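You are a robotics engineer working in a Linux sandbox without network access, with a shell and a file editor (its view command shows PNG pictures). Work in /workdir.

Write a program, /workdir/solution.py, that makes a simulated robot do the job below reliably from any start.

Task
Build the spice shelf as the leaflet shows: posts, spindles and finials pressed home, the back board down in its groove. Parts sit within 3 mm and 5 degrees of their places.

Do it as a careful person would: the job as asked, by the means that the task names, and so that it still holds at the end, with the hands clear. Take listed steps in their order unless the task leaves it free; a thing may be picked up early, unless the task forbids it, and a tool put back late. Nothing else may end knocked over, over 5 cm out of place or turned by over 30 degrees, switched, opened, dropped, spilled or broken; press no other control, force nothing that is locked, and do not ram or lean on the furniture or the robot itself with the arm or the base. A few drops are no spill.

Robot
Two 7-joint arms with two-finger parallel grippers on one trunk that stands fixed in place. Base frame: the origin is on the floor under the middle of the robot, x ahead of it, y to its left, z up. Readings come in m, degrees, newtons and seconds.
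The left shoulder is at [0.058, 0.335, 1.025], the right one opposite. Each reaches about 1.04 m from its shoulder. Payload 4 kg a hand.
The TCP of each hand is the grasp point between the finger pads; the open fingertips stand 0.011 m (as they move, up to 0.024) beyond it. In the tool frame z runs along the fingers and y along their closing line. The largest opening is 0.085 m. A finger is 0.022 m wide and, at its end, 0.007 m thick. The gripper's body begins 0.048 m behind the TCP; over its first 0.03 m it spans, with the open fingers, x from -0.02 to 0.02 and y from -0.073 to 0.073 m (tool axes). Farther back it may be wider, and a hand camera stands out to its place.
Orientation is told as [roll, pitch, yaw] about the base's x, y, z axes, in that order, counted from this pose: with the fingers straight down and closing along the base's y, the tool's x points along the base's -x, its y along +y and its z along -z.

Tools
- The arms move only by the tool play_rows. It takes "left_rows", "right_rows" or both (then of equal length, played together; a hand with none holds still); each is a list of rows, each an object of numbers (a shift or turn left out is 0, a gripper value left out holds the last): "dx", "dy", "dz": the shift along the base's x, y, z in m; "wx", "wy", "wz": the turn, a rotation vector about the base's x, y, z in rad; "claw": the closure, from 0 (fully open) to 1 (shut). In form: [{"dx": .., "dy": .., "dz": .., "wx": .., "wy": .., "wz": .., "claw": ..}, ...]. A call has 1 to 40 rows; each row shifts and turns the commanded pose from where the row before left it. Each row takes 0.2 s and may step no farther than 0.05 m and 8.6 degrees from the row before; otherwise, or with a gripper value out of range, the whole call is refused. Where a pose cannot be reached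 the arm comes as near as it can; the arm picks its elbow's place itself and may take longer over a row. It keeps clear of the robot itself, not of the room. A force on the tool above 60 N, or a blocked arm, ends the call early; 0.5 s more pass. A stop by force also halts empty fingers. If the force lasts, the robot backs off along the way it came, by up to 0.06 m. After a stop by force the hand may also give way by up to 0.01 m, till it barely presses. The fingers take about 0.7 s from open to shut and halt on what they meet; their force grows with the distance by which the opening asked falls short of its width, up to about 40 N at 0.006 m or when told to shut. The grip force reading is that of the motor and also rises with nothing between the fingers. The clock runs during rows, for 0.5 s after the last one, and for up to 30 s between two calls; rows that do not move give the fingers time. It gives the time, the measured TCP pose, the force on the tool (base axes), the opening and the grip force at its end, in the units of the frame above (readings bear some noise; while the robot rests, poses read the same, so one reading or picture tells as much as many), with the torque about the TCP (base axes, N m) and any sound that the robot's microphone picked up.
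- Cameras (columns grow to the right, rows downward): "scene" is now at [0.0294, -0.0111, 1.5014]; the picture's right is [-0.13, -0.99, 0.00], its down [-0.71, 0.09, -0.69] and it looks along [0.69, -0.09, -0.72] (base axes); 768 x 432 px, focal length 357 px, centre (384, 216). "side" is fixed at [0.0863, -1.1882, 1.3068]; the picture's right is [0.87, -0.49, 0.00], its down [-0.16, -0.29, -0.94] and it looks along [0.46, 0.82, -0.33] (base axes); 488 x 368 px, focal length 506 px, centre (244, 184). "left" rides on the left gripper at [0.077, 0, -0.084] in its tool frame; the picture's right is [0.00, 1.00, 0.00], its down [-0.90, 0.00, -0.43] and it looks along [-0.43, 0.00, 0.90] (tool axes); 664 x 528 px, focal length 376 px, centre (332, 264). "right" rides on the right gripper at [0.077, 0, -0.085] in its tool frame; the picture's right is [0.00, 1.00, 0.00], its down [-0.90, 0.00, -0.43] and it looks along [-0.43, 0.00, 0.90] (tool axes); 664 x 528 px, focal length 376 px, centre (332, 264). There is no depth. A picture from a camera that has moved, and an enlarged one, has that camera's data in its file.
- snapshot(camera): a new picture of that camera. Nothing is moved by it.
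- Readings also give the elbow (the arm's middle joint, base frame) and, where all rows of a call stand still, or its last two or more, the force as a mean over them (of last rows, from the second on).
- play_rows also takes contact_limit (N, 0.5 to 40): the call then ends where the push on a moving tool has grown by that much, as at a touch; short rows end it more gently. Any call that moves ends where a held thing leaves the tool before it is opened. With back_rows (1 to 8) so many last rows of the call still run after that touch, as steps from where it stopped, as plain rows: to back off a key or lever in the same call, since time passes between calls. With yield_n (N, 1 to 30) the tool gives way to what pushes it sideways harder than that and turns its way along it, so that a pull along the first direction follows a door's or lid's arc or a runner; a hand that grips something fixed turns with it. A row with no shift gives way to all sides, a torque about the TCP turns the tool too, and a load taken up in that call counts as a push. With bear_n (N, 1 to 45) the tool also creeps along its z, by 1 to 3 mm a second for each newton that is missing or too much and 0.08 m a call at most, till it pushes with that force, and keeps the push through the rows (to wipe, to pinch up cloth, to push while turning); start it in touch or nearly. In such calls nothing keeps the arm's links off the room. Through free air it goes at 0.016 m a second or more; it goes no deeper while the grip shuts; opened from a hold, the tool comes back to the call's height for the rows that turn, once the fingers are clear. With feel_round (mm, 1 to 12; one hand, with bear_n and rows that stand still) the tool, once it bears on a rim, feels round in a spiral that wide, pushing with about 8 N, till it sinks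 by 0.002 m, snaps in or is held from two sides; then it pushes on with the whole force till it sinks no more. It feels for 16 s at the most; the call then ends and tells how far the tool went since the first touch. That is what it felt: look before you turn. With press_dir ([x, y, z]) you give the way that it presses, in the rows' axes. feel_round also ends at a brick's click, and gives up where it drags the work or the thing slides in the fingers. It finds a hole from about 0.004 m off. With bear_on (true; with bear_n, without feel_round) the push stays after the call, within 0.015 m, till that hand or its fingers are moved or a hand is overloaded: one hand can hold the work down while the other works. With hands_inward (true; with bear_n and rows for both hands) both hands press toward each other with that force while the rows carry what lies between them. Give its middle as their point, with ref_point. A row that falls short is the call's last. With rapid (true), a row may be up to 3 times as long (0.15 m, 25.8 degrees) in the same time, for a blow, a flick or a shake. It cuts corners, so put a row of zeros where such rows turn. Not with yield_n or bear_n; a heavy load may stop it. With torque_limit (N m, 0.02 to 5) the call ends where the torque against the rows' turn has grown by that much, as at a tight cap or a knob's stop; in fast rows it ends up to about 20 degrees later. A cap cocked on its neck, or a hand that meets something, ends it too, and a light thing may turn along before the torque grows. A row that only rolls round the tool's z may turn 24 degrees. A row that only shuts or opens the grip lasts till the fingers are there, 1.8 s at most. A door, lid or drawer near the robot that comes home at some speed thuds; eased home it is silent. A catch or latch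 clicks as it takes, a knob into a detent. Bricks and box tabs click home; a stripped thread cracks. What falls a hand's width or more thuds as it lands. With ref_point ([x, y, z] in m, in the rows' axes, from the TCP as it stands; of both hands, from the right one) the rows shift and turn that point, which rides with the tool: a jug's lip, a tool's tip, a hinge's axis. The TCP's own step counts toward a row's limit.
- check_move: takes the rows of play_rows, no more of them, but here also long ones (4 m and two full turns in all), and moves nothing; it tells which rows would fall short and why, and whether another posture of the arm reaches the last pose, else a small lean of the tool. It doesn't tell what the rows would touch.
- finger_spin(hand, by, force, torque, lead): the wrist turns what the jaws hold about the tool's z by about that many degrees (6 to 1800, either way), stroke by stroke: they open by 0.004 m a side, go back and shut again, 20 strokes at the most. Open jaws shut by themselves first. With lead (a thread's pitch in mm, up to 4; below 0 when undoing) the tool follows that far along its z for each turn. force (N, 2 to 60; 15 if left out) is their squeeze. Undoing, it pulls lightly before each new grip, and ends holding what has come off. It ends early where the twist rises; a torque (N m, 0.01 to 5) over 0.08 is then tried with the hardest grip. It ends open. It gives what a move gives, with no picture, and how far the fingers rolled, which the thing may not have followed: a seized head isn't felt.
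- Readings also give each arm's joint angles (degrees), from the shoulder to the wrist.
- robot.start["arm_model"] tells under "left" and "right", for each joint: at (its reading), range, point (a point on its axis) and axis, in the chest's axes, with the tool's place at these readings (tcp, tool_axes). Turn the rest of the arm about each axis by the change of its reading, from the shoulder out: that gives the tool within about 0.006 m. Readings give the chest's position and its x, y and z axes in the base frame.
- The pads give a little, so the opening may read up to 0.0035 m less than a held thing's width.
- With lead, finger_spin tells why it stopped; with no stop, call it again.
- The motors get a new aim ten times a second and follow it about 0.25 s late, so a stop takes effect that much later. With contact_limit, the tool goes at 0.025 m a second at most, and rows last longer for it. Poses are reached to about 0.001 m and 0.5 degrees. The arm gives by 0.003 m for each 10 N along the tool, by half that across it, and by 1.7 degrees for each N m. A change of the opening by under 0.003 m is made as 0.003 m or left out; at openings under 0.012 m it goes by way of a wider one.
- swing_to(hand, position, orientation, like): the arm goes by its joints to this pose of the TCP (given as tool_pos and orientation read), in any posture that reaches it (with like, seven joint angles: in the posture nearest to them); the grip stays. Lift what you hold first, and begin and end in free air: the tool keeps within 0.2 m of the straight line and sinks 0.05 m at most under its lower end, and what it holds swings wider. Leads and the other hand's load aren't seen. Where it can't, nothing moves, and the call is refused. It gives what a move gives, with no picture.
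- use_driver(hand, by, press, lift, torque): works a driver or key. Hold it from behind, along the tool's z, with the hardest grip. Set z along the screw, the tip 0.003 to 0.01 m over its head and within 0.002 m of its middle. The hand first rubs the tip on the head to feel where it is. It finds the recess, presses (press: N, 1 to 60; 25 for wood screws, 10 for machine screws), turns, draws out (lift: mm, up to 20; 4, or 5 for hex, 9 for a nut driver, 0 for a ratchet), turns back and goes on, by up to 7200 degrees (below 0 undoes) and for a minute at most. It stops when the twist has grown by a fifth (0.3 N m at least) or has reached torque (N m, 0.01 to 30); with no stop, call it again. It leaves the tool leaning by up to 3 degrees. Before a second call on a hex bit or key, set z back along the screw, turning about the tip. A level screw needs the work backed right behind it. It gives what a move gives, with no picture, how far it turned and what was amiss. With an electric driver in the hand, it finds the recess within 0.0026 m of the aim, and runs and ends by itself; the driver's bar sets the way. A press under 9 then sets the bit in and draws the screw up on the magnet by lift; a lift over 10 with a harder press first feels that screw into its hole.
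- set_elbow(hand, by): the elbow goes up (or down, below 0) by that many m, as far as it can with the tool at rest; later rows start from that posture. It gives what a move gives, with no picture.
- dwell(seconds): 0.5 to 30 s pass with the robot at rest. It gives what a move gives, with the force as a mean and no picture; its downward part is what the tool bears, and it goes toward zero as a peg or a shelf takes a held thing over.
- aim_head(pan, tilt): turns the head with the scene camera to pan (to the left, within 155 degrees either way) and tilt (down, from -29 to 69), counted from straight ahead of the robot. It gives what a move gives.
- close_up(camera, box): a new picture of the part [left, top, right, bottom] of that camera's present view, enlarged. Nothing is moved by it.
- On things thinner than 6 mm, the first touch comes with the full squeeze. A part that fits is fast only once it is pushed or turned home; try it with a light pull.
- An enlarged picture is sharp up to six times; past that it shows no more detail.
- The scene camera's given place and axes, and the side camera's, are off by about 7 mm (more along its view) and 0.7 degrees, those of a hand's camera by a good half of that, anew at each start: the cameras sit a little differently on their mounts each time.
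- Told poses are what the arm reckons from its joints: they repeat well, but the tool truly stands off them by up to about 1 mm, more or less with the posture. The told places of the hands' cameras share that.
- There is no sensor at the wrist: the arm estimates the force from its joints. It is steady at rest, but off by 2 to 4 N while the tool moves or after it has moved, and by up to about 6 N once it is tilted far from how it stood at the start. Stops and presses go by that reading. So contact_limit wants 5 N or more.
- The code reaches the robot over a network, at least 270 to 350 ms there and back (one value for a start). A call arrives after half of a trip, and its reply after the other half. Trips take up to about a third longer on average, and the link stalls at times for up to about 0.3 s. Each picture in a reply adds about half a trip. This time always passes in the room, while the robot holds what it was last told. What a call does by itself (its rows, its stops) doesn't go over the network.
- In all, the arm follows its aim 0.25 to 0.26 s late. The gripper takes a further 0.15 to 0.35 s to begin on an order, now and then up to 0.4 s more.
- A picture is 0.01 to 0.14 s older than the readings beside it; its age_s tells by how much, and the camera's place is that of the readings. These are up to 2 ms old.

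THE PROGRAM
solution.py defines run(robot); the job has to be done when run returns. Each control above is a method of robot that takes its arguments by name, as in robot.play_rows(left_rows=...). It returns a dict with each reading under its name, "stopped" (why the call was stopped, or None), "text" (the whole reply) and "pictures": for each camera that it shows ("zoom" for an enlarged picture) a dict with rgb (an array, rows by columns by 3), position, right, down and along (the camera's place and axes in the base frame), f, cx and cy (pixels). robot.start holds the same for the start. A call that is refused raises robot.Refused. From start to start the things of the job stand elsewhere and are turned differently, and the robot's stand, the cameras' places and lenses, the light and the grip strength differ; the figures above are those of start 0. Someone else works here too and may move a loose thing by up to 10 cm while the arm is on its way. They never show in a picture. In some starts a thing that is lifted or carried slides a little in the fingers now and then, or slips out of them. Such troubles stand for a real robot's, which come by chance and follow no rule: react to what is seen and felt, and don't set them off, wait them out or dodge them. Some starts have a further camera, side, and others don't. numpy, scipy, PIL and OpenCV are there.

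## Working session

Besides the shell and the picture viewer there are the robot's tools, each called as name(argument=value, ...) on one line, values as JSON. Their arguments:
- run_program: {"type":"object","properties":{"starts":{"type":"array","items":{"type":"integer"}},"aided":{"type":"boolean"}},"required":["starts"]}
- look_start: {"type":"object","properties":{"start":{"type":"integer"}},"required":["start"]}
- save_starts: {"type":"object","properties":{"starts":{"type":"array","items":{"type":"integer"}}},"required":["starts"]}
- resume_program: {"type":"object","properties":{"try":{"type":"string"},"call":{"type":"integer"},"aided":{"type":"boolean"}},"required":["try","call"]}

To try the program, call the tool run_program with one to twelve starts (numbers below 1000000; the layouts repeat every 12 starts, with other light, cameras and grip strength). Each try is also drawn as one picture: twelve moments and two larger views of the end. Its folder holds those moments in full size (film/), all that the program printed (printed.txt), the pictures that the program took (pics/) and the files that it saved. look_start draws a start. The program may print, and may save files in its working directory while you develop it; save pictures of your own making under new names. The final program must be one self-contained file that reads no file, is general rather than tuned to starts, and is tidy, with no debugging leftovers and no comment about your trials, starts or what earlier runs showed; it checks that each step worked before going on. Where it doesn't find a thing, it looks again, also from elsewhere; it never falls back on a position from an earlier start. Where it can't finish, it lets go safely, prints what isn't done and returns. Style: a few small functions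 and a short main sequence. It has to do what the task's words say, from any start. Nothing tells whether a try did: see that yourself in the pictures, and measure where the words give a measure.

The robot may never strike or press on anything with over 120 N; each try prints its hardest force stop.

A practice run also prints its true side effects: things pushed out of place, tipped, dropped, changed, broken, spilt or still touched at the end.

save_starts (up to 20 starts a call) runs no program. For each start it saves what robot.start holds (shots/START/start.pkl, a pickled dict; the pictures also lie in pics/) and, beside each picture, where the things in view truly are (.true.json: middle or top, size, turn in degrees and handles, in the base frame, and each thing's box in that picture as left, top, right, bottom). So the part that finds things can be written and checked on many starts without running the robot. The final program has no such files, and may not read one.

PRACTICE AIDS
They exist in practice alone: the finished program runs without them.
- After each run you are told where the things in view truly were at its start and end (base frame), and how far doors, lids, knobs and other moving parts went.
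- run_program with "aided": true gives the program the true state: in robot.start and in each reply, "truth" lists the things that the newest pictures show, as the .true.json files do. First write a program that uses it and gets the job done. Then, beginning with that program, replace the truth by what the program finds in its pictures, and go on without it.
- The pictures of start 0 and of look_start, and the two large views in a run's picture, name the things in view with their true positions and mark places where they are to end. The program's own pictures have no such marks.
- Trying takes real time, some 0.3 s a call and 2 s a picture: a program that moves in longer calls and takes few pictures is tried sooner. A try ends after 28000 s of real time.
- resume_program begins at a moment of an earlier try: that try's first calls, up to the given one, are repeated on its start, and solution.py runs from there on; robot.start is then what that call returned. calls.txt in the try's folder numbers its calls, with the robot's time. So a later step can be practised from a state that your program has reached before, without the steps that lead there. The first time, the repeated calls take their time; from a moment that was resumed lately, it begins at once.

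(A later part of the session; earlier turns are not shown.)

```bash
cd /workdir && wc -l src/*.py && cat build.sh
```

```text
  158 src/a_base.py
  112 src/b_kit.py
  245 src/c_parts.py
  278 src/d_arm.py
   38 src/dev.py
  132 src/e_plan.py
  200 src/f_bench.py
  278 src/g_steps.py
   37 src/h_main.py
 1478 total
#!/bin/bash
cd /workdir; cat src/[a-z]_*.py src/dev.py "$@" > solution.py; python3 -m py_compile solution.py
```

```bash
cd /workdir && cat src/a_base.py src/b_kit.py
```

```text
"""Builds the spice shelf of the leaflet: posts, spindles, rail, finials and back board.

Everything is reckoned in the kit's frame: the origin is the middle of the shelf board's top,
x points from the rail toward the back board, y along the shelf to the left and z up (metres).
"""
import contextlib
import itertools

import cv2
import numpy as np
from scipy.ndimage import gaussian_filter1d
from scipy.optimize import least_squares, minimize
from scipy.spatial.transform import Rotation

X, Y, Z = np.eye(3)


class Unfinished(Exception):
    """A step can't be done."""


class Dropped(Exception):
    """The part has left the fingers."""


# ---------------------------------------------------------------- the kit's dimensions

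SHELF_HEIGHT, TRAY, TABLE = 0.77, -0.018, -0.030
HOLE_Y = np.array([-0.162, -0.12, -0.08, -0.04, 0.0, 0.04, 0.08, 0.12, 0.162])
HOLES = np.array([[-0.038, y, 0.0] for y in HOLE_Y])
HOLE_RADII = np.where(abs(HOLE_Y) > 0.15, 0.005, 0.0032)
SHOULDER, RAIL_THICKNESS, GROOVE_DEPTH = 0.045, 0.012, 0.01
RAIL_HOLES = HOLES * Y + RAIL_THICKNESS * Z
RAIL_RADII = np.where(abs(HOLE_Y) > 0.15, 0.0045, 0.0036)
RAIL_REST, RAIL_HOME = np.array([-0.11, 0, -0.006]), np.array([-0.038, 0, SHOULDER])
BOARD_REST, BOARD_HOME = np.array([0.11, 0, TRAY]), np.array([0.0375, 0, -GROOVE_DEPTH])
SPINDLE_RESTS = np.array([(-0.04, y, -0.006) for y in (0.232, 0.278, 0.324, 0.37)]
                         + [(0.035, y, -0.006) for y in (0.255, 0.301, 0.347)])
# Boxes as x from, x to, y from, y to, top. First those that a part can lie on: the shelf, the tray, the
# table, the holders, the cleats and the blocks. Then the pegs and the room for the leaflet.
FLOORS = np.array(
    [(-0.055, 0.055, -0.18, 0.18, 0), (-0.145, 0.145, -0.42, 0.42, TRAY), (-1, 1, -1, 1, TABLE),
     (0.02, 0.05, -0.36, -0.24, -0.006), (-0.055, -0.025, 0.21, 0.392, -0.006), (0.02, 0.05, 0.233, 0.369, -0.006),
     (-0.02, 0.02, -0.194, 0.194, -0.006)]
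    + [(-0.068, 0.068, y - 0.023, y + 0.023, -0.006) for y in (-0.127, 0.127)]
    + [(-0.132, -0.088, y - 0.008, y + 0.008, -0.006) for y in (-0.06, 0.06)]
    + [(0.088, 0.132, y - 0.012, y + 0.012, 0.002) for y in (-0.12, 0.12)])
FIXTURES = np.r_[FLOORS, [(-0.045, -0.039, y - 0.003, y + 0.003, -0.009) for y in (-0.27, -0.33)],
                 [(x, 0.5, -0.33, 0.33, top) for x, top in ((0.165, 0.03), (0.185, 0.09), (0.21, 0.25))]]
RAIL_FLOOR = (-0.12, -0.1, -0.176, 0.176, 0.006)


# ---------------------------------------------------------------- geometry

def unit(v):
    return v / np.linalg.norm(v, axis=-1, keepdims=True)


def turn(rotvec):
    return Rotation.from_rotvec(rotvec).as_matrix()


def rotvec(R):
    return Rotation.from_matrix(R).as_rotvec()


def frame(R=np.eye(3), p=(0, 0, 0)):
    T = np.eye(4)
    T[:3, :3], T[:3, 3] = R, p
    return T


def inverse(T):
    return frame(T[:3, :3].T, -T[:3, :3].T @ T[:3, 3])


def apply(T, points):
    return np.asarray(points) @ T[:3, :3].T + T[:3, 3]


def shifted(T, by):
    return frame(T[:3, :3], T[:3, 3] + by)


def pivoted(T, rotation, point):
    return frame(turn(rotation), point) @ shifted(T, -point)


def heading(degrees):
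    return np.array([np.cos(np.radians(degrees)), np.sin(np.radians(degrees)), 0.0])


def leaning(azimuth, tilt, roll=0.0):
    """Tool axes with the fingers leaning toward azimuth; at roll 0 the camera is on top."""
    a, t, r = np.radians([azimuth, tilt, roll])
    return turn(a * Z) @ turn(-t * Y) @ np.diag([1.0, -1, -1]) @ turn(r * Z)


def corners(x0, x1, y0, y1, z0, z1):
    return np.array(list(itertools.product((x0, x1), (y0, y1), (z0, z1))))


def floor_under(points, floors=FLOORS):
    x0, x1, y0, y1, top = np.transpose(floors)
    x, y = points[..., :1], points[..., 1:2]
    return np.where((x0 < x) & (x < x1) & (y0 < y) & (y < y1), top, TABLE).max(-1)


OAK = np.array([corners(*box[:4] + 0.0015 * np.array([-1, 1, -1, 1]), TRAY, box[4]) for box in FLOORS if box[4] > TRAY]
               + [corners(-0.122, -0.098, -0.178, 0.178, -0.008, 0.006)])
PLAIN_OAK = np.array([corners(*box[:4] + 0.003 * np.array([1, -1, 1, -1]), box[4], box[4])
                      for box in np.r_[[(-0.055, 0.032, -0.18, 0.18, 0)], FLOORS[3:6]]])


class View:
    """A picture with its camera's pose (right, down, along, position)."""

    def __init__(self, picture, correct=lambda T: T):
        axes = np.stack([picture["right"], picture["down"], picture["along"]], 1)
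        self.told = frame(Rotation.from_matrix(axes).as_matrix(), picture["position"])
        self.pose = correct(self.told)
        self.f, self.centre = picture["f"], np.array([picture["cx"], picture["cy"]])
        self.rgb = np.asarray(picture["rgb"], np.float32)
        self.size = np.array(self.rgb.shape[1::-1])

    @property
    def eye(self):
        return self.pose[:3, 3]

    def project(self, points, pose=None):
        q = apply(inverse(self.pose if pose is None else pose), points)
        return self.centre + self.f * q[..., :2] / np.maximum(q[..., 2:], 1e-3)

    def shows(self, points, border=3):
        uv = self.project(points)
        return ((uv > border) & (uv < self.size - border)).all(-1)

    def spot(self, pixel, height):
        """The point at a height that a pixel shows."""
        ray = self.pose[:3, :3] @ np.r_[(pixel - self.centre) / self.f, 1]
        return self.eye + ray * (height - self.eye[2]) / ray[2]

    def sample(self, uv, image=None):
        uv = np.asarray(uv, np.float32) - 0.5
        return cv2.remap(self.rgb if image is None else image, uv[..., 0], uv[..., 1],
                         cv2.INTER_LINEAR, borderMode=cv2.BORDER_REPLICATE)


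def grid(low, high, z, step):
    xs, ys = (np.arange(a, b, step) for a, b in zip(low, high))
    return np.stack(np.broadcast_arrays(xs[:, None], ys[None], z), -1)


def tints(rgb):
    """Brightness, redness and yellowness on a log scale: light and colour cast only shift them."""
    r, g, b = np.moveaxis(np.log(rgb + 6.0), -1, 0)
    return np.stack([(r + g) / 2, r - g, g - b], -1).astype(np.float32)


# ---------------------------------------------------------------- finding the kit

def kit_template(points):
    """Redness and yellowness of the kit at points of its plane, seen from the robot's side."""
    x, y = points[..., 0], abs(points[..., 1])
    tint = np.zeros(x.shape + (2,), np.float32)
    tint[(abs(x + 0.015) < 0.143) & (y < 0.412)] = 0.21, 0.29
    tint[(abs(x + 0.007) < 0.062) & (y < 0.18)] = 0.31, 0.23
    tint[(abs(x + 0.11) < 0.014) & (y < 0.176)] = 0.31, 0.23
    tint[(x > 0.095) & (x < 0.19 - 1.2 * y ** 2) & (y < 0.17)] = -0.05, 0.33
    return tint


def match_kit(view, height):
    """The kit's pose that fits a head picture (base frame) best, and how well it fits."""
    step, best = 0.005, (-1.0, None)
    floor = grid((-0.4, -1.4), (1.5, 1.4), height, step)
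    seen = view.sample(view.project(floor), tints(view.rgb))[..., 1:].copy()
    seen[~view.shows(floor)] = 0
    around = grid((-0.52, -0.52), (0.52, 0.52), 0, step)
    for yaw in np.radians(np.arange(-90, 91, 3)):
        points = around @ turn(yaw * Z)
        mask = ((abs(points[..., 0]) < 0.2) & (abs(points[..., 1]) < 0.47)).astype(np.float32)
        model = kit_template(points)
        model = (model - model[mask > 0].mean(0)) * mask[..., None]
        sums = [cv2.matchTemplate(c, mask, cv2.TM_CCORR)
                for c in (seen[..., 0], seen[..., 1], (seen ** 2).sum(-1))]
        spread = sums[2] - (sums[0] ** 2 + sums[1] ** 2) / mask.sum()
        score = cv2.matchTemplate(seen, model, cv2.TM_CCORR) / np.sqrt(
            (model ** 2).sum() * np.maximum(spread, 0.005 * mask.sum()))
        i, j = np.unravel_index(score.argmax(), score.shape)
        if score[i, j] > best[0]:
            best = score[i, j], frame(turn(yaw * Z), floor[i, j] + (0.52, 0.52, 0))
    return best


def find_kit(robot):
    """The kit's rough pose in the base frame; the head looks round for it if need be."""
    picture = robot.start["pictures"]["scene"]
    for pan in (0, 40, -40, 0):
        score, kit = match_kit(View(picture), SHELF_HEIGHT)
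        print('kit', round(score, 2), kit[:3, 3]) #dev
        if score > 0.5:
            return kit
        robot.aim_head(pan=pan, tilt=45)
        picture = robot.snapshot(camera="scene")["pictures"]["scene"]
    raise Unfinished("the kit can't be found")


def find_rim(view, centre, radius, search):
    """The middle of the dark round hole nearest to centre, in its plane; None if it is hidden."""
    step = radius / 12
    points = centre + grid(*np.outer([-1, 1], [search + 1.6 * radius] * 2), 0, step)
    if not view.shows(centre, border=12):
        return None
    red = np.ascontiguousarray(view.rgb[..., 0])
    apart = np.hypot(*np.mgrid[-18:19, -18:19]) / 12
    inner, outer = (apart < 1) & (apart > 0.4), (apart > 1) & (apart < 1.5)
    kernel = (outer / outer.sum() - inner / inner.sum()).astype(np.float32)
    contrast = cv2.matchTemplate(np.log(view.sample(view.project(points), red) + 8), kernel, cv2.TM_CCORR)
    i, j = np.unravel_index(contrast.argmax(), contrast.shape)
    if contrast[i, j] < 0.2:
        return None
    centre = points[i + 18, j + 18]
    rays = np.array([heading(a) for a in range(0, 360, 8)])
    basis = np.c_[rays[:, :2], np.ones(len(rays))]
    radii = radius + np.linspace(-0.0013, 0.0013, 53)
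    for _ in range(2):
        lines = view.sample(view.project(centre + rays[:, None] * radii[:, None]), red)
        rise = np.maximum(gaussian_filter1d(lines, 2, order=1), 0) ** 4 + 1e-9
        edge = rise @ radii / rise.sum(1)
        fit = least_squares(lambda c: basis @ c - edge * 1e3, [0, 0, radius * 1e3], loss="cauchy", f_scale=0.1)
        centre = centre + np.r_[fit.x[:2], 0] / 1e3
    round_enough = np.percentile(abs(fit.fun), 80) < 0.2 and abs(fit.x[2] / 1e3 - radius) < 0.0007
    return centre if round_enough else None


def find_holes(view, holes, radii, search):
    """Those of the holes that a picture shows, and their pixels."""
    rims = [find_rim(view, hole, radius, search) for hole, radius in zip(holes, radii)]
    seen = [i for i, rim in enumerate(rims) if rim is not None]
    return holes[seen], view.project(np.reshape([rims[i] for i in seen], (-1, 3)))


def fit_holes(view, holes, pixels, slack):
    """The motion that lays holes onto their pixels; slack is its likely shift and turn about their middle."""
    def motion(v):
        return frame(turn(v[3:]), holes.mean(0) + v[:3]) @ frame(p=-holes.mean(0))

    def misses(v):
        return np.r_[(view.project(apply(motion(v * slack), holes)) - pixels).ravel() / 0.4, v]

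    return motion(least_squares(misses, np.zeros(6), loss="soft_l1").x * slack)


def match_holes(view):
    """The shift and turn that lay the model's two rows of holes onto those in a hand picture."""
    red = np.log(view.rgb[..., 0] + 8)
    radius = view.f * 0.003 / view.eye[2]
    spots = cv2.GaussianBlur(red, (0, 0), 1.6 * radius) - cv2.GaussianBlur(red, (0, 0), 0.7 * radius)
    spots = cv2.dilate(np.clip(spots, 0, 0.25), np.ones((5, 5), np.uint8))
    holes = np.r_[HOLES, HOLES + (-0.072, 0, 0.006)]
    best = -1.0, None
    for yaw, height in itertools.product(np.radians(np.arange(-4, 4.1, 0.5)), np.arange(-0.03, 0.031, 0.005)):
        shifts = grid((-0.06, -0.036), (0.06, 0.036), height, 0.002).reshape(-1, 1, 3)
        points = holes @ turn(yaw * Z).T + shifts
        score = (view.sample(view.project(points), spots) * view.shows(points)).sum(1)
        if score.max() > best[0]:
            best = score.max(), frame(turn(yaw * Z), shifts[score.argmax(), 0])
    return best[1]
```

```bash
cd /workdir && cat src/c_parts.py src/d_arm.py
```

```text
# ---------------------------------------------------------------- the turned parts

class Kind:
    """A part's shape in its own frame. solids: convex pieces, by their corners; boxes: they take it
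    in; tint: its brightness, redness and yellowness (least, most) over those of the tray."""

    def __init__(self, name, solids, boxes, tint=()):
        self.name, self.solids, self.boxes, self.tint = name, np.array(solids), np.array(boxes), np.array(tint)
        self.length, self.centre = np.ptp(self.solids, axis=(0, 1)).max(), self.solids[..., 2].mean()
        self.points = np.array([point for box in self.boxes.reshape(-1, 3, 2) for point in itertools.product(
            *(np.linspace(low, high, 2 + int((high - low) / 0.016)) for low, high in box))])

    def middle(self, pose):
        return apply(pose, Z * self.centre)


class Turned(Kind):
    """profile: (height, radius) in mm from the lower end; pin: how far that end goes into its
    hole; grips: heights at which it may be held; sockets: places where it can stand."""

    def __init__(self, name, count, profile, pin, grips, sockets, tint):
        height, radius = np.array(profile).T / 1e3
        rings = radius[:, None, None] * [heading(a) for a in range(0, 360, 15)] + height[:, None, None] * Z
        r, thin, top = radius.max(), radius[-2 if pin else -1], height[-1]
        super().__init__(name, np.concatenate([rings[:-1], rings[1:]], 1),
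                         [(-r, r, -r, r, pin, min(pin + SHOULDER, top)), (-thin, thin, -thin, thin, 0, top)], tint)
        along = np.linspace(0, top, 200)
        self.centre = np.average(along, weights=np.interp(along, height, radius) ** 2)
        self.count, self.pin, self.grips, self.sockets, self.radius = count, pin, grips, sockets, r
        along = np.arange(0.003, top - 0.002, 0.001)
        self.stations = along - self.centre
        self.radii = np.where((along > pin) & (along < pin + SHOULDER), r, thin)
        self.core = np.c_[np.outer(along, Z), np.interp(along, height, radius)]

    def standing(self, point):
        return frame(p=point - self.pin * Z)

    def laid(self, middle, azimuth, slope=0.0):
        level = heading(azimuth)
        axis, across = unit(level + slope * Z), np.cross(Z, level)
        return frame(np.stack([np.cross(across, axis), across, axis], 1), middle - axis * self.centre)

    def lying(self, point, azimuth):
        """Its pose with its middle over a point, bridging whatever is under it. A pin passes under the rail."""
        points = point + self.stations[:, None] * heading(azimuth)
        rail = np.where((self.radii == self.radius) & (self.pin > 0), floor_under(points, [RAIL_FLOOR]), TABLE)
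        least = np.maximum(floor_under(points), rail) + self.radii
        behind, ahead = np.ix_(self.stations < 0, self.stations > 0)
        slope = (least[ahead] - least[behind]) / (self.stations[ahead] - self.stations[behind])
        height = least[behind] - slope * self.stations[behind]
        return self.laid(np.r_[point[:2], height.max()], azimuth, slope.flat[height.argmax()])


POST = Turned(
    "post", 2, pin=0.009, grips=(0.04, 0.046, 0.032, 0.024, 0.052, 0.013), sockets=HOLES[[8, 0]],
    profile=[(0, 3.3), (1.8, 4.75), (9, 4.75), (9, 10), (17, 10), (20, 8), (31.5, 9.8), (43, 8), (46, 10),
             (54, 10), (54, 4), (73, 4), (76, 2.3)],
    tint=[(-9, 9), (0.08, 0.6), (-0.25, 0.3)])
SPINDLE = Turned(
    "spindle", 7, pin=0.009, grips=(0.03, 0.025, 0.052, 0.011), sockets=np.r_[SPINDLE_RESTS, HOLES],
    profile=[(0, 1.7), (2, 3), (9, 3), (9, 6.5), (13, 6.5), (15, 4.6), (19, 6), (25, 6.8), (34, 5.9),
             (45.5, 4.4), (49.5, 6.5), (54, 6.5), (54, 3), (60.5, 3), (63, 1.6)],
    tint=[(-0.8, 9), (-0.18, 0.0), (-0.23, -0.025)])
FINIAL = Turned(
    "finial", 2, pin=0.0, grips=(0.0125,), sockets=POST.sockets + (SHOULDER + RAIL_THICKNESS) * Z,
    profile=[(0, 8), (3, 8), (4, 7.2), (8.5, 9.3), (12.5, 10), (17.5, 8.7), (22, 5)],
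    tint=[(-9, 9), (-0.2, 0.4), (0.3, 3.0)])
SPINDLE_ROW = Kind("spindles", [solid for hole in HOLES[1:-1] for solid in apply(SPINDLE.standing(hole), SPINDLE.solids)],
                   SPINDLE.boxes, SPINDLE.tint)
RAIL = Kind("rail", [corners(-0.01, 0.01, -0.176, 0.176, 0, RAIL_THICKNESS)], [(-0.01, 0.01, -0.176, 0.176, 0, RAIL_THICKNESS)])
BOARD = Kind("back board", [[(x, 0.165 * y, z) for x in (-0.004, 0.004) for y in np.linspace(-1, 1, 13)
                             for z in (0, 0.066 + 0.022 * np.cos(y * np.pi / 2))]],
             [(-0.004, 0.004, -y, y, 0, top) for y, top in ((0.165, 0.074), (0.125, 0.083), (0.07, 0.088))],
             [(-9, 9), (-0.45, -0.15), (-0.17, 0.25)])


class Part:
    def __init__(self, kind, pose):
        self.kind, self.pose, self.built = kind, pose, False

    @property
    def middle(self):
        return self.kind.middle(self.pose)

    @property
    def level(self):
        """False if it leans on a step, or lies so near one that it may."""
        axis = apply(self.pose, np.outer(np.linspace(-0.004, self.kind.length + 0.004, 30), Z))
        rise = floor_under(axis, np.r_[FLOORS, [RAIL_FLOOR]]).max() - floor_under(self.middle)
        return self.pose[2, 2] > 0.9 or (abs(self.pose[2, 2]) < 0.01 and rise <= 0)


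def covered(view, solids):
    """The pixels that some convex solids cover: the window round them, and a mask of it."""
    uv = view.project(solids)
    low = np.clip(uv.min((0, 1)) - 12, 0, view.size - 2).astype(int)
    high = np.clip(uv.max((0, 1)) + 12, low + 2, view.size).astype(int)
    fine = np.zeros(4 * (high - low)[::-1], np.uint8)
    for points in np.clip(4 * (uv - low), -3e4, 3e4).astype(np.int32):
        cv2.fillConvexPoly(fine, cv2.convexHull(points), 255)
    mask = cv2.resize(fine, tuple((high - low).tolist()), interpolation=cv2.INTER_AREA)
    return np.s_[low[1]:high[1], low[0]:high[0]], mask / np.float32(255)


def region(view, solids):
    whole = np.zeros(view.rgb.shape[:2], bool)
    window, mask = covered(view, solids)
    whole[window] = mask > 0
    return whole


def slopes(image, blur):
    """Each pixel's squared slope, and the cosine and sine of twice its direction times that."""
    image = cv2.GaussianBlur(image.astype(np.float32), (0, 0), blur)
    gx, gy = (np.atleast_3d(cv2.Sobel(image, -1, *order, scale=1 / 8)) for order in ((1, 0), (0, 1)))
    xx, yy, xy = ((a * b).sum(-1) for a, b in ((gx, gx), (gy, gy), (gx, gy)))
    return xx + yy, np.stack([xx - yy, 2 * xy], -1)


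class Evidence:
    """What a picture says for and against a part at a pose: by its colour and by its outline.
    A post has the colour of the shelf and the holders; on those it shows as a rough patch."""

    def __init__(self, view, kind):
        self.view, self.kind = view, kind
        tint = tints(cv2.GaussianBlur(view.rgb, (0, 0), 1.0)) - view.tray_tint
        inside = np.minimum(tint - kind.tint[:, 0], kind.tint[:, 1] - tint).min(-1)
        self.votes = np.clip(inside / 0.04, -1, 1).astype(np.float32)
        if kind is FINIAL:
            self.votes = cv2.morphologyEx(self.votes, cv2.MORPH_CLOSE, np.ones((int(view.f / 75) | 1,) * 2))
        weights, blur = ((0.5, 3, 3), 1.6) if kind is SPINDLE else ((1, 2, 1), 1.2)
        power, directions = slopes(tints(view.rgb) * weights, blur)
        if kind is POST:
            rough = cv2.morphologyEx(np.sqrt(power), cv2.MORPH_CLOSE, np.ones((int(0.0045 * view.f / view.eye[2]) | 1,) * 2))
            most = np.where(region(view, PLAIN_OAK) & ~view.hidden, np.clip(rough / 0.012 - 2, -1, 1), ~region(view, OAK))
            self.votes = np.minimum(self.votes, most)
        self.votes[view.hidden & ((self.votes < 0) | (kind is SPINDLE))] = 0
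        self.edges = directions / (cv2.dilate(power, np.ones((5, 5))) + 0.015 ** 2)[..., None]

    def outline(self, pose):
        return covered(self.view, apply(pose, self.kind.solids))

    def terms(self, pose):
        """The sum of the colour votes and the length of outline that lies on edges; the most of both."""
        window, mask = self.outline(pose)
        power, directions = slopes(mask, 1.2)
        length = np.sqrt(power)
        along = (directions * self.edges[window]).sum(-1) / (length + 1e-3)
        return np.array([[(self.votes[window] * mask).sum(), along.sum()], [mask.sum(), length.sum()]])

    def score(self, pose):
        middle = self.kind.middle(pose)
        weight = 0.012 * self.view.f / np.linalg.norm(middle - self.view.eye)
        return self.terms(pose)[0] @ (1, weight)

    def quality(self, pose):
        found, most = self.terms(pose)
        return found / (most + 1)

    def accepts(self, pose):
        colour, edge = self.quality(pose)
        print('      q', self.kind.name, mm(self.kind.middle(pose)), pose[:3, 2].round(2), round(colour, 2), round(edge, 2)) #dev
        return min(colour, edge) > 0.28 and colour + 3 * edge > 1.4 and self.view.shows(self.kind.middle(pose), border=15)

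    def blank(self, part):
        """Takes a part that is accounted for out of the picture; one of another kind may hide what is sought."""
        window, mask = covered(self.view, apply(part.pose, part.kind.solids))
        hidden = cv2.dilate(mask, np.ones((5, 5))) > 0
        if part.kind is self.kind:
            self.votes[window][hidden], self.edges[window][hidden] = 0, 0
        self.votes[window][hidden] = self.votes[window][hidden].clip(0)

    def likeness(self, azimuth):
        """For each pixel, roughly how well a part fits that lies there and points this way."""
        middle = self.view.spot(self.view.centre, 0)
        window, mask = self.outline(self.kind.laid(middle, azimuth))
        power, directions = slopes(mask, 1.2)
        length = np.sqrt(power)
        kernel = np.dstack([mask / mask.sum(), 3 * directions / (length[..., None] + 1e-3) / length.sum()])
        anchor = (self.view.centre - (window[1].start, window[0].start)).astype(int).tolist()
        return sum(cv2.filter2D(image, -1, kernel[..., i].copy(), anchor=anchor, borderType=cv2.BORDER_CONSTANT)
                   for i, image in enumerate([self.votes, *cv2.split(self.edges)]))

    def refine(self, pose):
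        """Slides and turns a part on the level till it fits best."""
        steps = np.r_[np.zeros((1, 3)), np.diag([0.002, 0.002, 0.003 / self.kind.length])]
        for size in (1, 0.3):
            fit = minimize(lambda v: -self.score(nudged(self.kind, pose, *v)), np.zeros(3), method="Nelder-Mead",
                           options={"initial_simplex": steps * size, "maxfev": 45})
            pose = nudged(self.kind, pose, *fit.x)
        return pose


def nudged(kind, pose, dx, dy, spin):
    return shifted(pivoted(pose, spin * Z, kind.middle(pose)), (dx, dy, 0))


def settled(view, kind, pixel, azimuth):
    """The pose of a lying part whose middle a pixel shows."""
    height = kind.radius
    for _ in range(3):
        pose = kind.lying(view.spot(pixel, height), azimuth)
        height = kind.middle(pose)[2]
    return pose


def fitted(evidence, pose):
    """Fits a part to the picture from a pose; one that lies is laid anew on what is under it."""
    view, kind = evidence.view, evidence.kind
    pose = evidence.refine(pose)
    if pose[2, 2] > 0.9:
        return pose
    azimuth = np.degrees(np.arctan2(pose[1, 2], pose[0, 2]))
    return evidence.refine(settled(view, kind, view.project(kind.middle(pose)), azimuth))


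def detect(evidence):
    """All the parts of a kind that a picture from above shows."""
    view, kind, found = evidence.view, evidence.kind, []

    def consider(seeds):
        pose = max((fitted(evidence, seed) for seed in seeds), key=evidence.score)
        if evidence.accepts(pose):
            found.append(Part(kind, pose))
            evidence.blank(found[-1])

    for socket in kind.sockets[view.shows(kind.sockets)]:
        if evidence.quality(kind.standing(socket)) @ (1, 3) > 0.7:
            consider([kind.standing(socket)])
    azimuths = np.arange(0, 360, 10 if kind.pin else 45)
    maps = np.array([evidence.likeness(azimuth) for azimuth in azimuths])
    likely = maps.max(0)
    for _ in range(10):
        row, column = np.unravel_index(likely.argmax(), likely.shape)
        if likely[row, column] < 0.7:
            break
        pixel, azimuth = np.array([column, row]) + 0.5, azimuths[maps[:, row, column].argmax()]
        print('      peak', kind.name, pixel, likely[row, column].round(2)) #dev
        cv2.circle(likely, (int(column), int(row)), int(2.5 * view.f * kind.radius / view.eye[2]), 0, -1)
        seeds = [settled(view, kind, pixel, azimuth + spin) for spin in range(0, 360, 180 if kind.pin else 90)]
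        middle = kind.middle(seeds[0])
        if middle[0] < 0.16:
            consider(seeds + ([] if kind.pin else [kind.standing(middle - kind.radius * Z)]))
    return found

# ---------------------------------------------------------------- one arm

UPPER_ARM, FOREARM, WRIST_TO_TCP = 0.4208, 0.3143, 0.3095
REACH, FULL_REACH, OPEN = 0.727, 0.736, 0.085
CAMERA = frame(np.array([[0, -0.9029, -0.43], [1, 0, 0], [0, -0.43, 0.9029]]), (0.077, 0, -0.0845))
PAD_CORNER = np.array([0.011, 0.0441, -0.0262])
TOOL_DOWN = np.diag([-1.0, 1, -1])


def wrapped(angle):
    return (angle + np.pi) % (2 * np.pi) - np.pi


def fingertip(width):
    return np.interp(width, [0, 0.02, 0.04, 0.06, OPEN], [0.024, 0.0235, 0.0218, 0.0182, 0.011])


def hand_balls(width):
    """Balls (x, y, z, radius) in the tool's frame that take in the hand; the larger ones with room to spare."""
    h, tip = width / 2, fingertip(width)
    half = [(x, y, tip, 0) for x in np.linspace(-0.011, 0.011, 4) for y in (h, h + 0.007)]
    half += [(x, h + 0.0065, tip - z, 0.0065) for x in (-0.0055, 0.0055) for z in (0.011, 0.019, 0.027, 0.035)]
    half += [(0, h + 0.014, tip - 0.05, 0.017), (0, max(0.035, h + 0.012), tip - 0.072, 0.024), (0, 0.035, -0.08, 0.024),
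             (0, 0.013, -0.07, 0.022), (0.055, 0.027, -0.152, 0.028)]
    middle = [(0, 0, -0.105, 0.044), (-0.04, 0, -0.097, 0.03), (0.08, 0, -0.092, 0.03)]
    middle += [(0, 0, -z, 0.055) for z in np.arange(0.15, 0.34, 0.045)]
    return np.r_[half, np.multiply(half, (1, -1, 1, 1)), middle]


def hand_mask(view, tool, width):
    """The pixels of a hand's own picture that its fingers may cover."""
    mask, balls = np.zeros(view.rgb.shape[:2], np.uint8), hand_balls(width)
    balls = balls[(balls[:, 2] > -0.075)]
    points = apply(tool, balls[:, :3])
    for point, uv, radius in zip(points, view.project(points), balls[:, 3]):
        size = view.f * max(radius, 0.002) / np.linalg.norm(point - view.eye)
        cv2.circle(mask, (int(uv[0]), int(uv[1])), int(1.2 * size), 1, -1)
    return mask > 0


def find_pad(views, camera, side):
    """The pixel of the corner at which an open finger's bright metal meets its dark pad."""
    ends = views[0].project(PAD_CORNER * (1, side, 1) + np.array([0.03 * Z, 0 * Z, -0.005 * X]), camera)
    rim = np.concatenate([np.linspace(a, b, 12)[1:-1] for a, b in zip(ends, ends[1:])])
    outward = np.repeat(unit(np.diff(ends, axis=0))[:, ::-1] * (side, -side), 10, 0)
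    shifts = grid((-35, -35), (35, 35), 0, 0.4).reshape(-1, 1, 3)[..., :2]
    light = np.mean([np.log(view.rgb.min(-1) + 20) for view in views], 0)
    rise = views[0].sample(rim + shifts + outward, light) - views[0].sample(rim + shifts - outward, light)
    return ends[1] + shifts[rise.reshape(-1, 2, 10).mean(2).clip(0).prod(1).argmax(), 0]


def sighting(point, R, distance):
    """The tool's pose, with axes R, in which the hand camera looks at a point from that far."""
    camera = frame(R) @ CAMERA
    return frame(R, point - camera[:3, 3] - camera[:3, 2] * distance)


class Arm:
    """Moves one arm and takes its pictures, all in the kit's frame."""

    def __init__(self, robot, side, kit):
        self.robot, self.side, self.kit = robot, side, kit
        self.sign = 1 if side == "left" else -1
        self.reading = robot.start
        self.mount = np.eye(4)
        self.tray_tint = None
        self.heard, self.load, self.hold, self.picked = "", None, None, None
        self.base_shoulder = np.add(robot.start["chest position"], robot.start["arm_model"][side]["point"][1])
        self.base_aim = self.base_pose

    def read(self, name):
        return np.array(self.reading[f"{self.side}_{name}"])

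    @property
    def base_pose(self):
        R = Rotation.from_euler("xyz", self.read("orientation"), degrees=True).as_matrix()
        return frame(R @ TOOL_DOWN, self.read("tool_pos"))

    @property
    def pose(self):
        return inverse(self.kit) @ self.base_pose

    @property
    def aim(self):
        """Where the tool would be with no load on it."""
        return inverse(self.kit) @ self.base_aim

    @property
    def shoulder(self):
        return apply(inverse(self.kit), self.base_shoulder)

    @property
    def force(self):
        return self.read("ft_force") @ self.kit[:3, :3]

    @property
    def width(self):
        return float(self.read("grip_width"))

    @property
    def held(self):
        """The pose of the part in the fingers."""
        return self.pose @ self.hold

    @property
    def snapped(self):
        """Whether a part has been heard to snap home, and not to pop out again."""
        return self.heard.rfind("snap") > self.heard.rfind("pop")

    @property
    def balls(self):
        """Balls that take in the hand and what it holds."""
        points = apply(self.hold, self.load.kind.points) if self.load else np.zeros((0, 3))
        return np.r_[hand_balls(self.width), np.pad(points, ((0, 0), (0, 1)))]

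    @property
    def rest(self):
        """A pose out to the side, clear of the other arm's way."""
        return inverse(self.kit) @ frame(leaning(35 * self.sign, 0), (0.39, 0.58 * self.sign, SHELF_HEIGHT + 0.3))

    def bearing(self, point):
        out = point - self.shoulder
        return np.degrees(np.arctan2(out[1], out[0]))

    def strain(self, poses, reach=REACH):
        """How awkward each pose is for the arm; infinite where it is out of reach."""
        x, z = poses[..., :3, 0], poses[..., :3, 2]
        wrist = poses[..., :3, 3] - WRIST_TO_TCP * z - self.shoulder
        far = np.linalg.norm(wrist, axis=-1)
        ahead = wrist / far[..., None]
        across = unit(np.cross(Z, ahead))
        bend = np.clip((far ** 2 + FOREARM ** 2 - UPPER_ARM ** 2) / (2 * far * FOREARM), -1, 1)[..., None]
        forearm = ahead * bend - np.cross(ahead, across) * np.sqrt(1 - bend ** 2)
        pitch = (forearm * z).sum(-1)
        neutral = -across + ((across * z).sum(-1) / (1.001 + pitch))[..., None] * (forearm + z)
        roll = abs(np.degrees(np.arctan2((x * neutral).sum(-1), (poses[..., :3, 1] * neutral).sum(-1))))
        cost = (np.maximum(far - 0.69, 0) / 0.03) ** 2 + (np.maximum(0.42 - far, 0) / 0.1) ** 2 + (roll / 130) ** 4
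        return np.where((far < reach) & (far > 0.3) & (pitch > -0.25) & (roll < 150), cost, np.inf)

    def within_reach(self, T):
        """The pose, drawn level toward the shoulder as far as the arm's length calls for."""
        reach = T[:3, 3] - WRIST_TO_TCP * T[:3, 2] - self.shoulder
        most = np.sqrt(max(REACH ** 2 - reach[2] ** 2, 0.01))
        return shifted(T, reach * (1, 1, 0) * min(most / np.hypot(*reach[:2]) - 1, 0))

    def roll_of(self, T):
        """The tool's lean, and its turn from the camera pointing away from the shoulder."""
        axis = np.cross(-Z, T[:3, 2])
        lean = axis * np.arccos(np.clip(-T[2, 2], -1, 1)) / max(np.linalg.norm(axis), 1e-9)
        camera, out = turn(-lean) @ T[:3, 0], T[:3, 3] - WRIST_TO_TCP * T[:3, 2] - self.shoulder
        bearing = np.arctan2(out[1], out[0])
        return lean, bearing + wrapped(np.arctan2(camera[1], camera[0]) - bearing)

    def line(self, start, end, speed):
        """Poses 0.2 s apart from start to end; the wrist never rolls past its stop."""
        (lean0, yaw0), (lean1, yaw1) = self.roll_of(start), self.roll_of(end)
        if np.linalg.norm(rotvec(start[:3, :3].T @ end[:3, :3])) < 0.6:
            yaw1 = yaw0 + wrapped(yaw1 - yaw0)
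        shift = end[:3, 3] - start[:3, 3]
        angle = np.linalg.norm(lean1 - lean0) + abs(yaw1 - yaw0)
        steps = int(np.ceil(max(np.linalg.norm(shift) / (0.2 * speed), angle / 0.14, 1e-6)))
        return [frame(turn(lean0 + s * (lean1 - lean0)) @ leaning(np.degrees(yaw0 + s * (yaw1 - yaw0)), 0),
                      start[:3, 3] + s * shift) for s in np.arange(1, steps + 1) / steps]

    def call(self, rows, **options):
        self.reading = self.robot.play_rows(**{f"{self.side}_rows": rows}, **options)
        self.heard += self.reading["text"]
        if self.load and (self.width < 0.004 or "left the tool" in self.reading["text"]):
            show(self, '    play DROPPED') #dev
            self.load, self.base_aim = None, self.base_pose
            raise Dropped("a part slipped out of the fingers")

    def play(self, poses, loaded=False, **options):
        """Follows the poses; False if the robot stopped on the way. Unless the tool ends loaded,
        the next move is reckoned from where it came to rest."""
        for first in range(0, len(poses), 40):
            path = [self.base_aim] + [self.kit @ T for T in poses[first:first + 40]]
            steps = (np.r_[b[:3, 3] - a[:3, 3], rotvec(b[:3, :3] @ a[:3, :3].T)] for a, b in zip(path, path[1:]))
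            self.call([dict(zip(("dx", "dy", "dz", "wx", "wy", "wz"), step.tolist())) for step in steps], **options)
            self.base_aim = path[-1]
            if self.reading["stopped"]:
                break
        show(self, '    play') #dev
        if self.reading["stopped"] or not loaded:
            self.base_aim = self.base_pose
        return not self.reading["stopped"]

    def move(self, *targets, speed=0.15, **options):
        poses = [self.aim]
        for target in targets:
            poses += self.line(poses[-1], target, speed)
        return self.play(poses[1:] + poses[-1:] * 2, **options)

    def probe(self, shift, force):
        """Goes straight on till the push has grown by a force; True if it came to that."""
        start, along = self.aim, unit(shift)
        if self.move(shifted(start, shift), loaded=True, contact_limit=force):
            return False
        self.base_aim = self.kit @ shifted(start, along * ((self.pose - start)[:3, 3] @ along))
        return True

    def feel(self, force, radius):
        """Bears down and feels round for a hole; True if it found one."""
        self.call([{}] * 10, bear_n=force, feel_round=radius, press_dir=[0, 0, -1])
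        self.base_aim = self.base_pose
        show(self, '    feel') #dev
        return self.snapped or "it sank" in self.reading["text"]

    def push(self, force, floor):
        """Presses down bit by bit, giving way to side loads, till a snap is heard, or the push has
        grown by a force, or the tool is down at a height; then eases off. True if it snapped."""
        free = self.force
        for _ in range(20):
            load = self.force - free
            print('      push', load.round(1), mm(self.pose[:3, 3] - (0, 0, floor)), mm(self.aim[:3, 3] - self.pose[:3, 3])) #dev
            if self.snapped or load[2] > force or self.pose[2, 3] < floor:
                break
            self.play([shifted(self.aim, 0.0003 * load * (1, 1, 0) - 0.003 * Z)] * 3, loaded=True)
        self.play([self.pose] * 3)
        return self.snapped

    def pull(self, shift, force):
        """Draws the load upward bit by bit, on a straight line however the arm gives; False if it sticks."""
        start, free = self.pose[:3, 3], self.force
        for _ in range(20):
            done = (self.pose[2, 3] - start[2]) / shift[2]
            astray = self.pose[:3, 3] - start - done * shift
            print('      pull', (self.force - free).round(1), round(done, 2), mm(astray), mm(self.aim[:3, 3] - self.pose[:3, 3]), round(self.width * 1e3, 1), self.read('joint angles')[3]) #dev
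            if done >= 1 or (free - self.force)[2] > force:
                break
            self.play([shifted(self.aim, 0.004 * unit(shift) - astray)] * 3, loaded=True)
        self.play([self.pose] * 3)
        return done >= 1

    def rise(self):
        self.move(self.within_reach(shifted(self.pose, 0.07 * Z)), speed=0.1)

    def grip(self, width):
        self.call([{"claw": float(np.clip(1 - width / OPEN, 0, 1))}])
        show(self, '    grip') #dev

    def swing(self, target):
        """Goes to a pose in free air by the joints, and ends with the elbow up."""
        T = self.kit @ target
        out = T[:3, 3] - self.base_shoulder
        like = [-self.sign * float(np.degrees(np.arctan2(out[1], out[0]))), 20, 0, 85, 0, 75, 0]
        angles = Rotation.from_matrix(T[:3, :3] @ TOOL_DOWN).as_euler("xyz", degrees=True)
        self.reading = self.robot.swing_to(hand=self.side, position=T[:3, 3].tolist(),
                                           orientation=angles.tolist(), like=like)
        self.base_aim = self.base_pose
        show(self, '    swing') #dev

    def look(self):
        reply = self.robot.snapshot(camera=self.side)
        view = View(reply["pictures"][self.side])
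        view.told[:3, 3] = self.read("tool_pos") + view.told[:3, :3] @ CAMERA[:3, :3].T @ CAMERA[:3, 3]
        view.pose = inverse(self.kit) @ view.told @ self.mount
        view.hidden, view.tray_tint = hand_mask(view, self.pose, self.width), self.tray_tint
        record(self, view, reply) #dev
        return view

    def adjust(self, sightings, pads=()):
        """Fits the kit's pose and the camera's mount to the holes and the pads that some pictures show.
        Gives the misfit that is left."""
        def poses(v):
            return self.kit @ frame(turn(v[3] * Z), v[:3]), frame(turn(v[7:]), v[4:7])

        def misses(v):
            kit, mount = poses(v)
            pixels = [view.project(holes, inverse(kit) @ view.told @ mount) - uv for view, holes, uv in sightings]
            pixels += [2 * (view.project([corner], CAMERA @ mount) - uv) for view, corner, uv in pads]
            return np.r_[np.concatenate(pixels).ravel() / 0.4, v[4:7] / 0.004, v[7:] / 0.005]

        fit = least_squares(misses, np.zeros(10), x_scale=1e-3, loss="soft_l1")
        self.kit, self.mount = poses(fit.x)
        print('  adjust', [len(s[1]) for s in sightings], self.kit[:3, 3], np.degrees(rotvec(self.kit[:3, :3]))[2].round(2), mm(self.mount[:3, 3]), np.percentile(abs(fit.fun), 80).round(2), 'CAL' if pads else '') #dev
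        return np.percentile(abs(fit.fun), 80)
```

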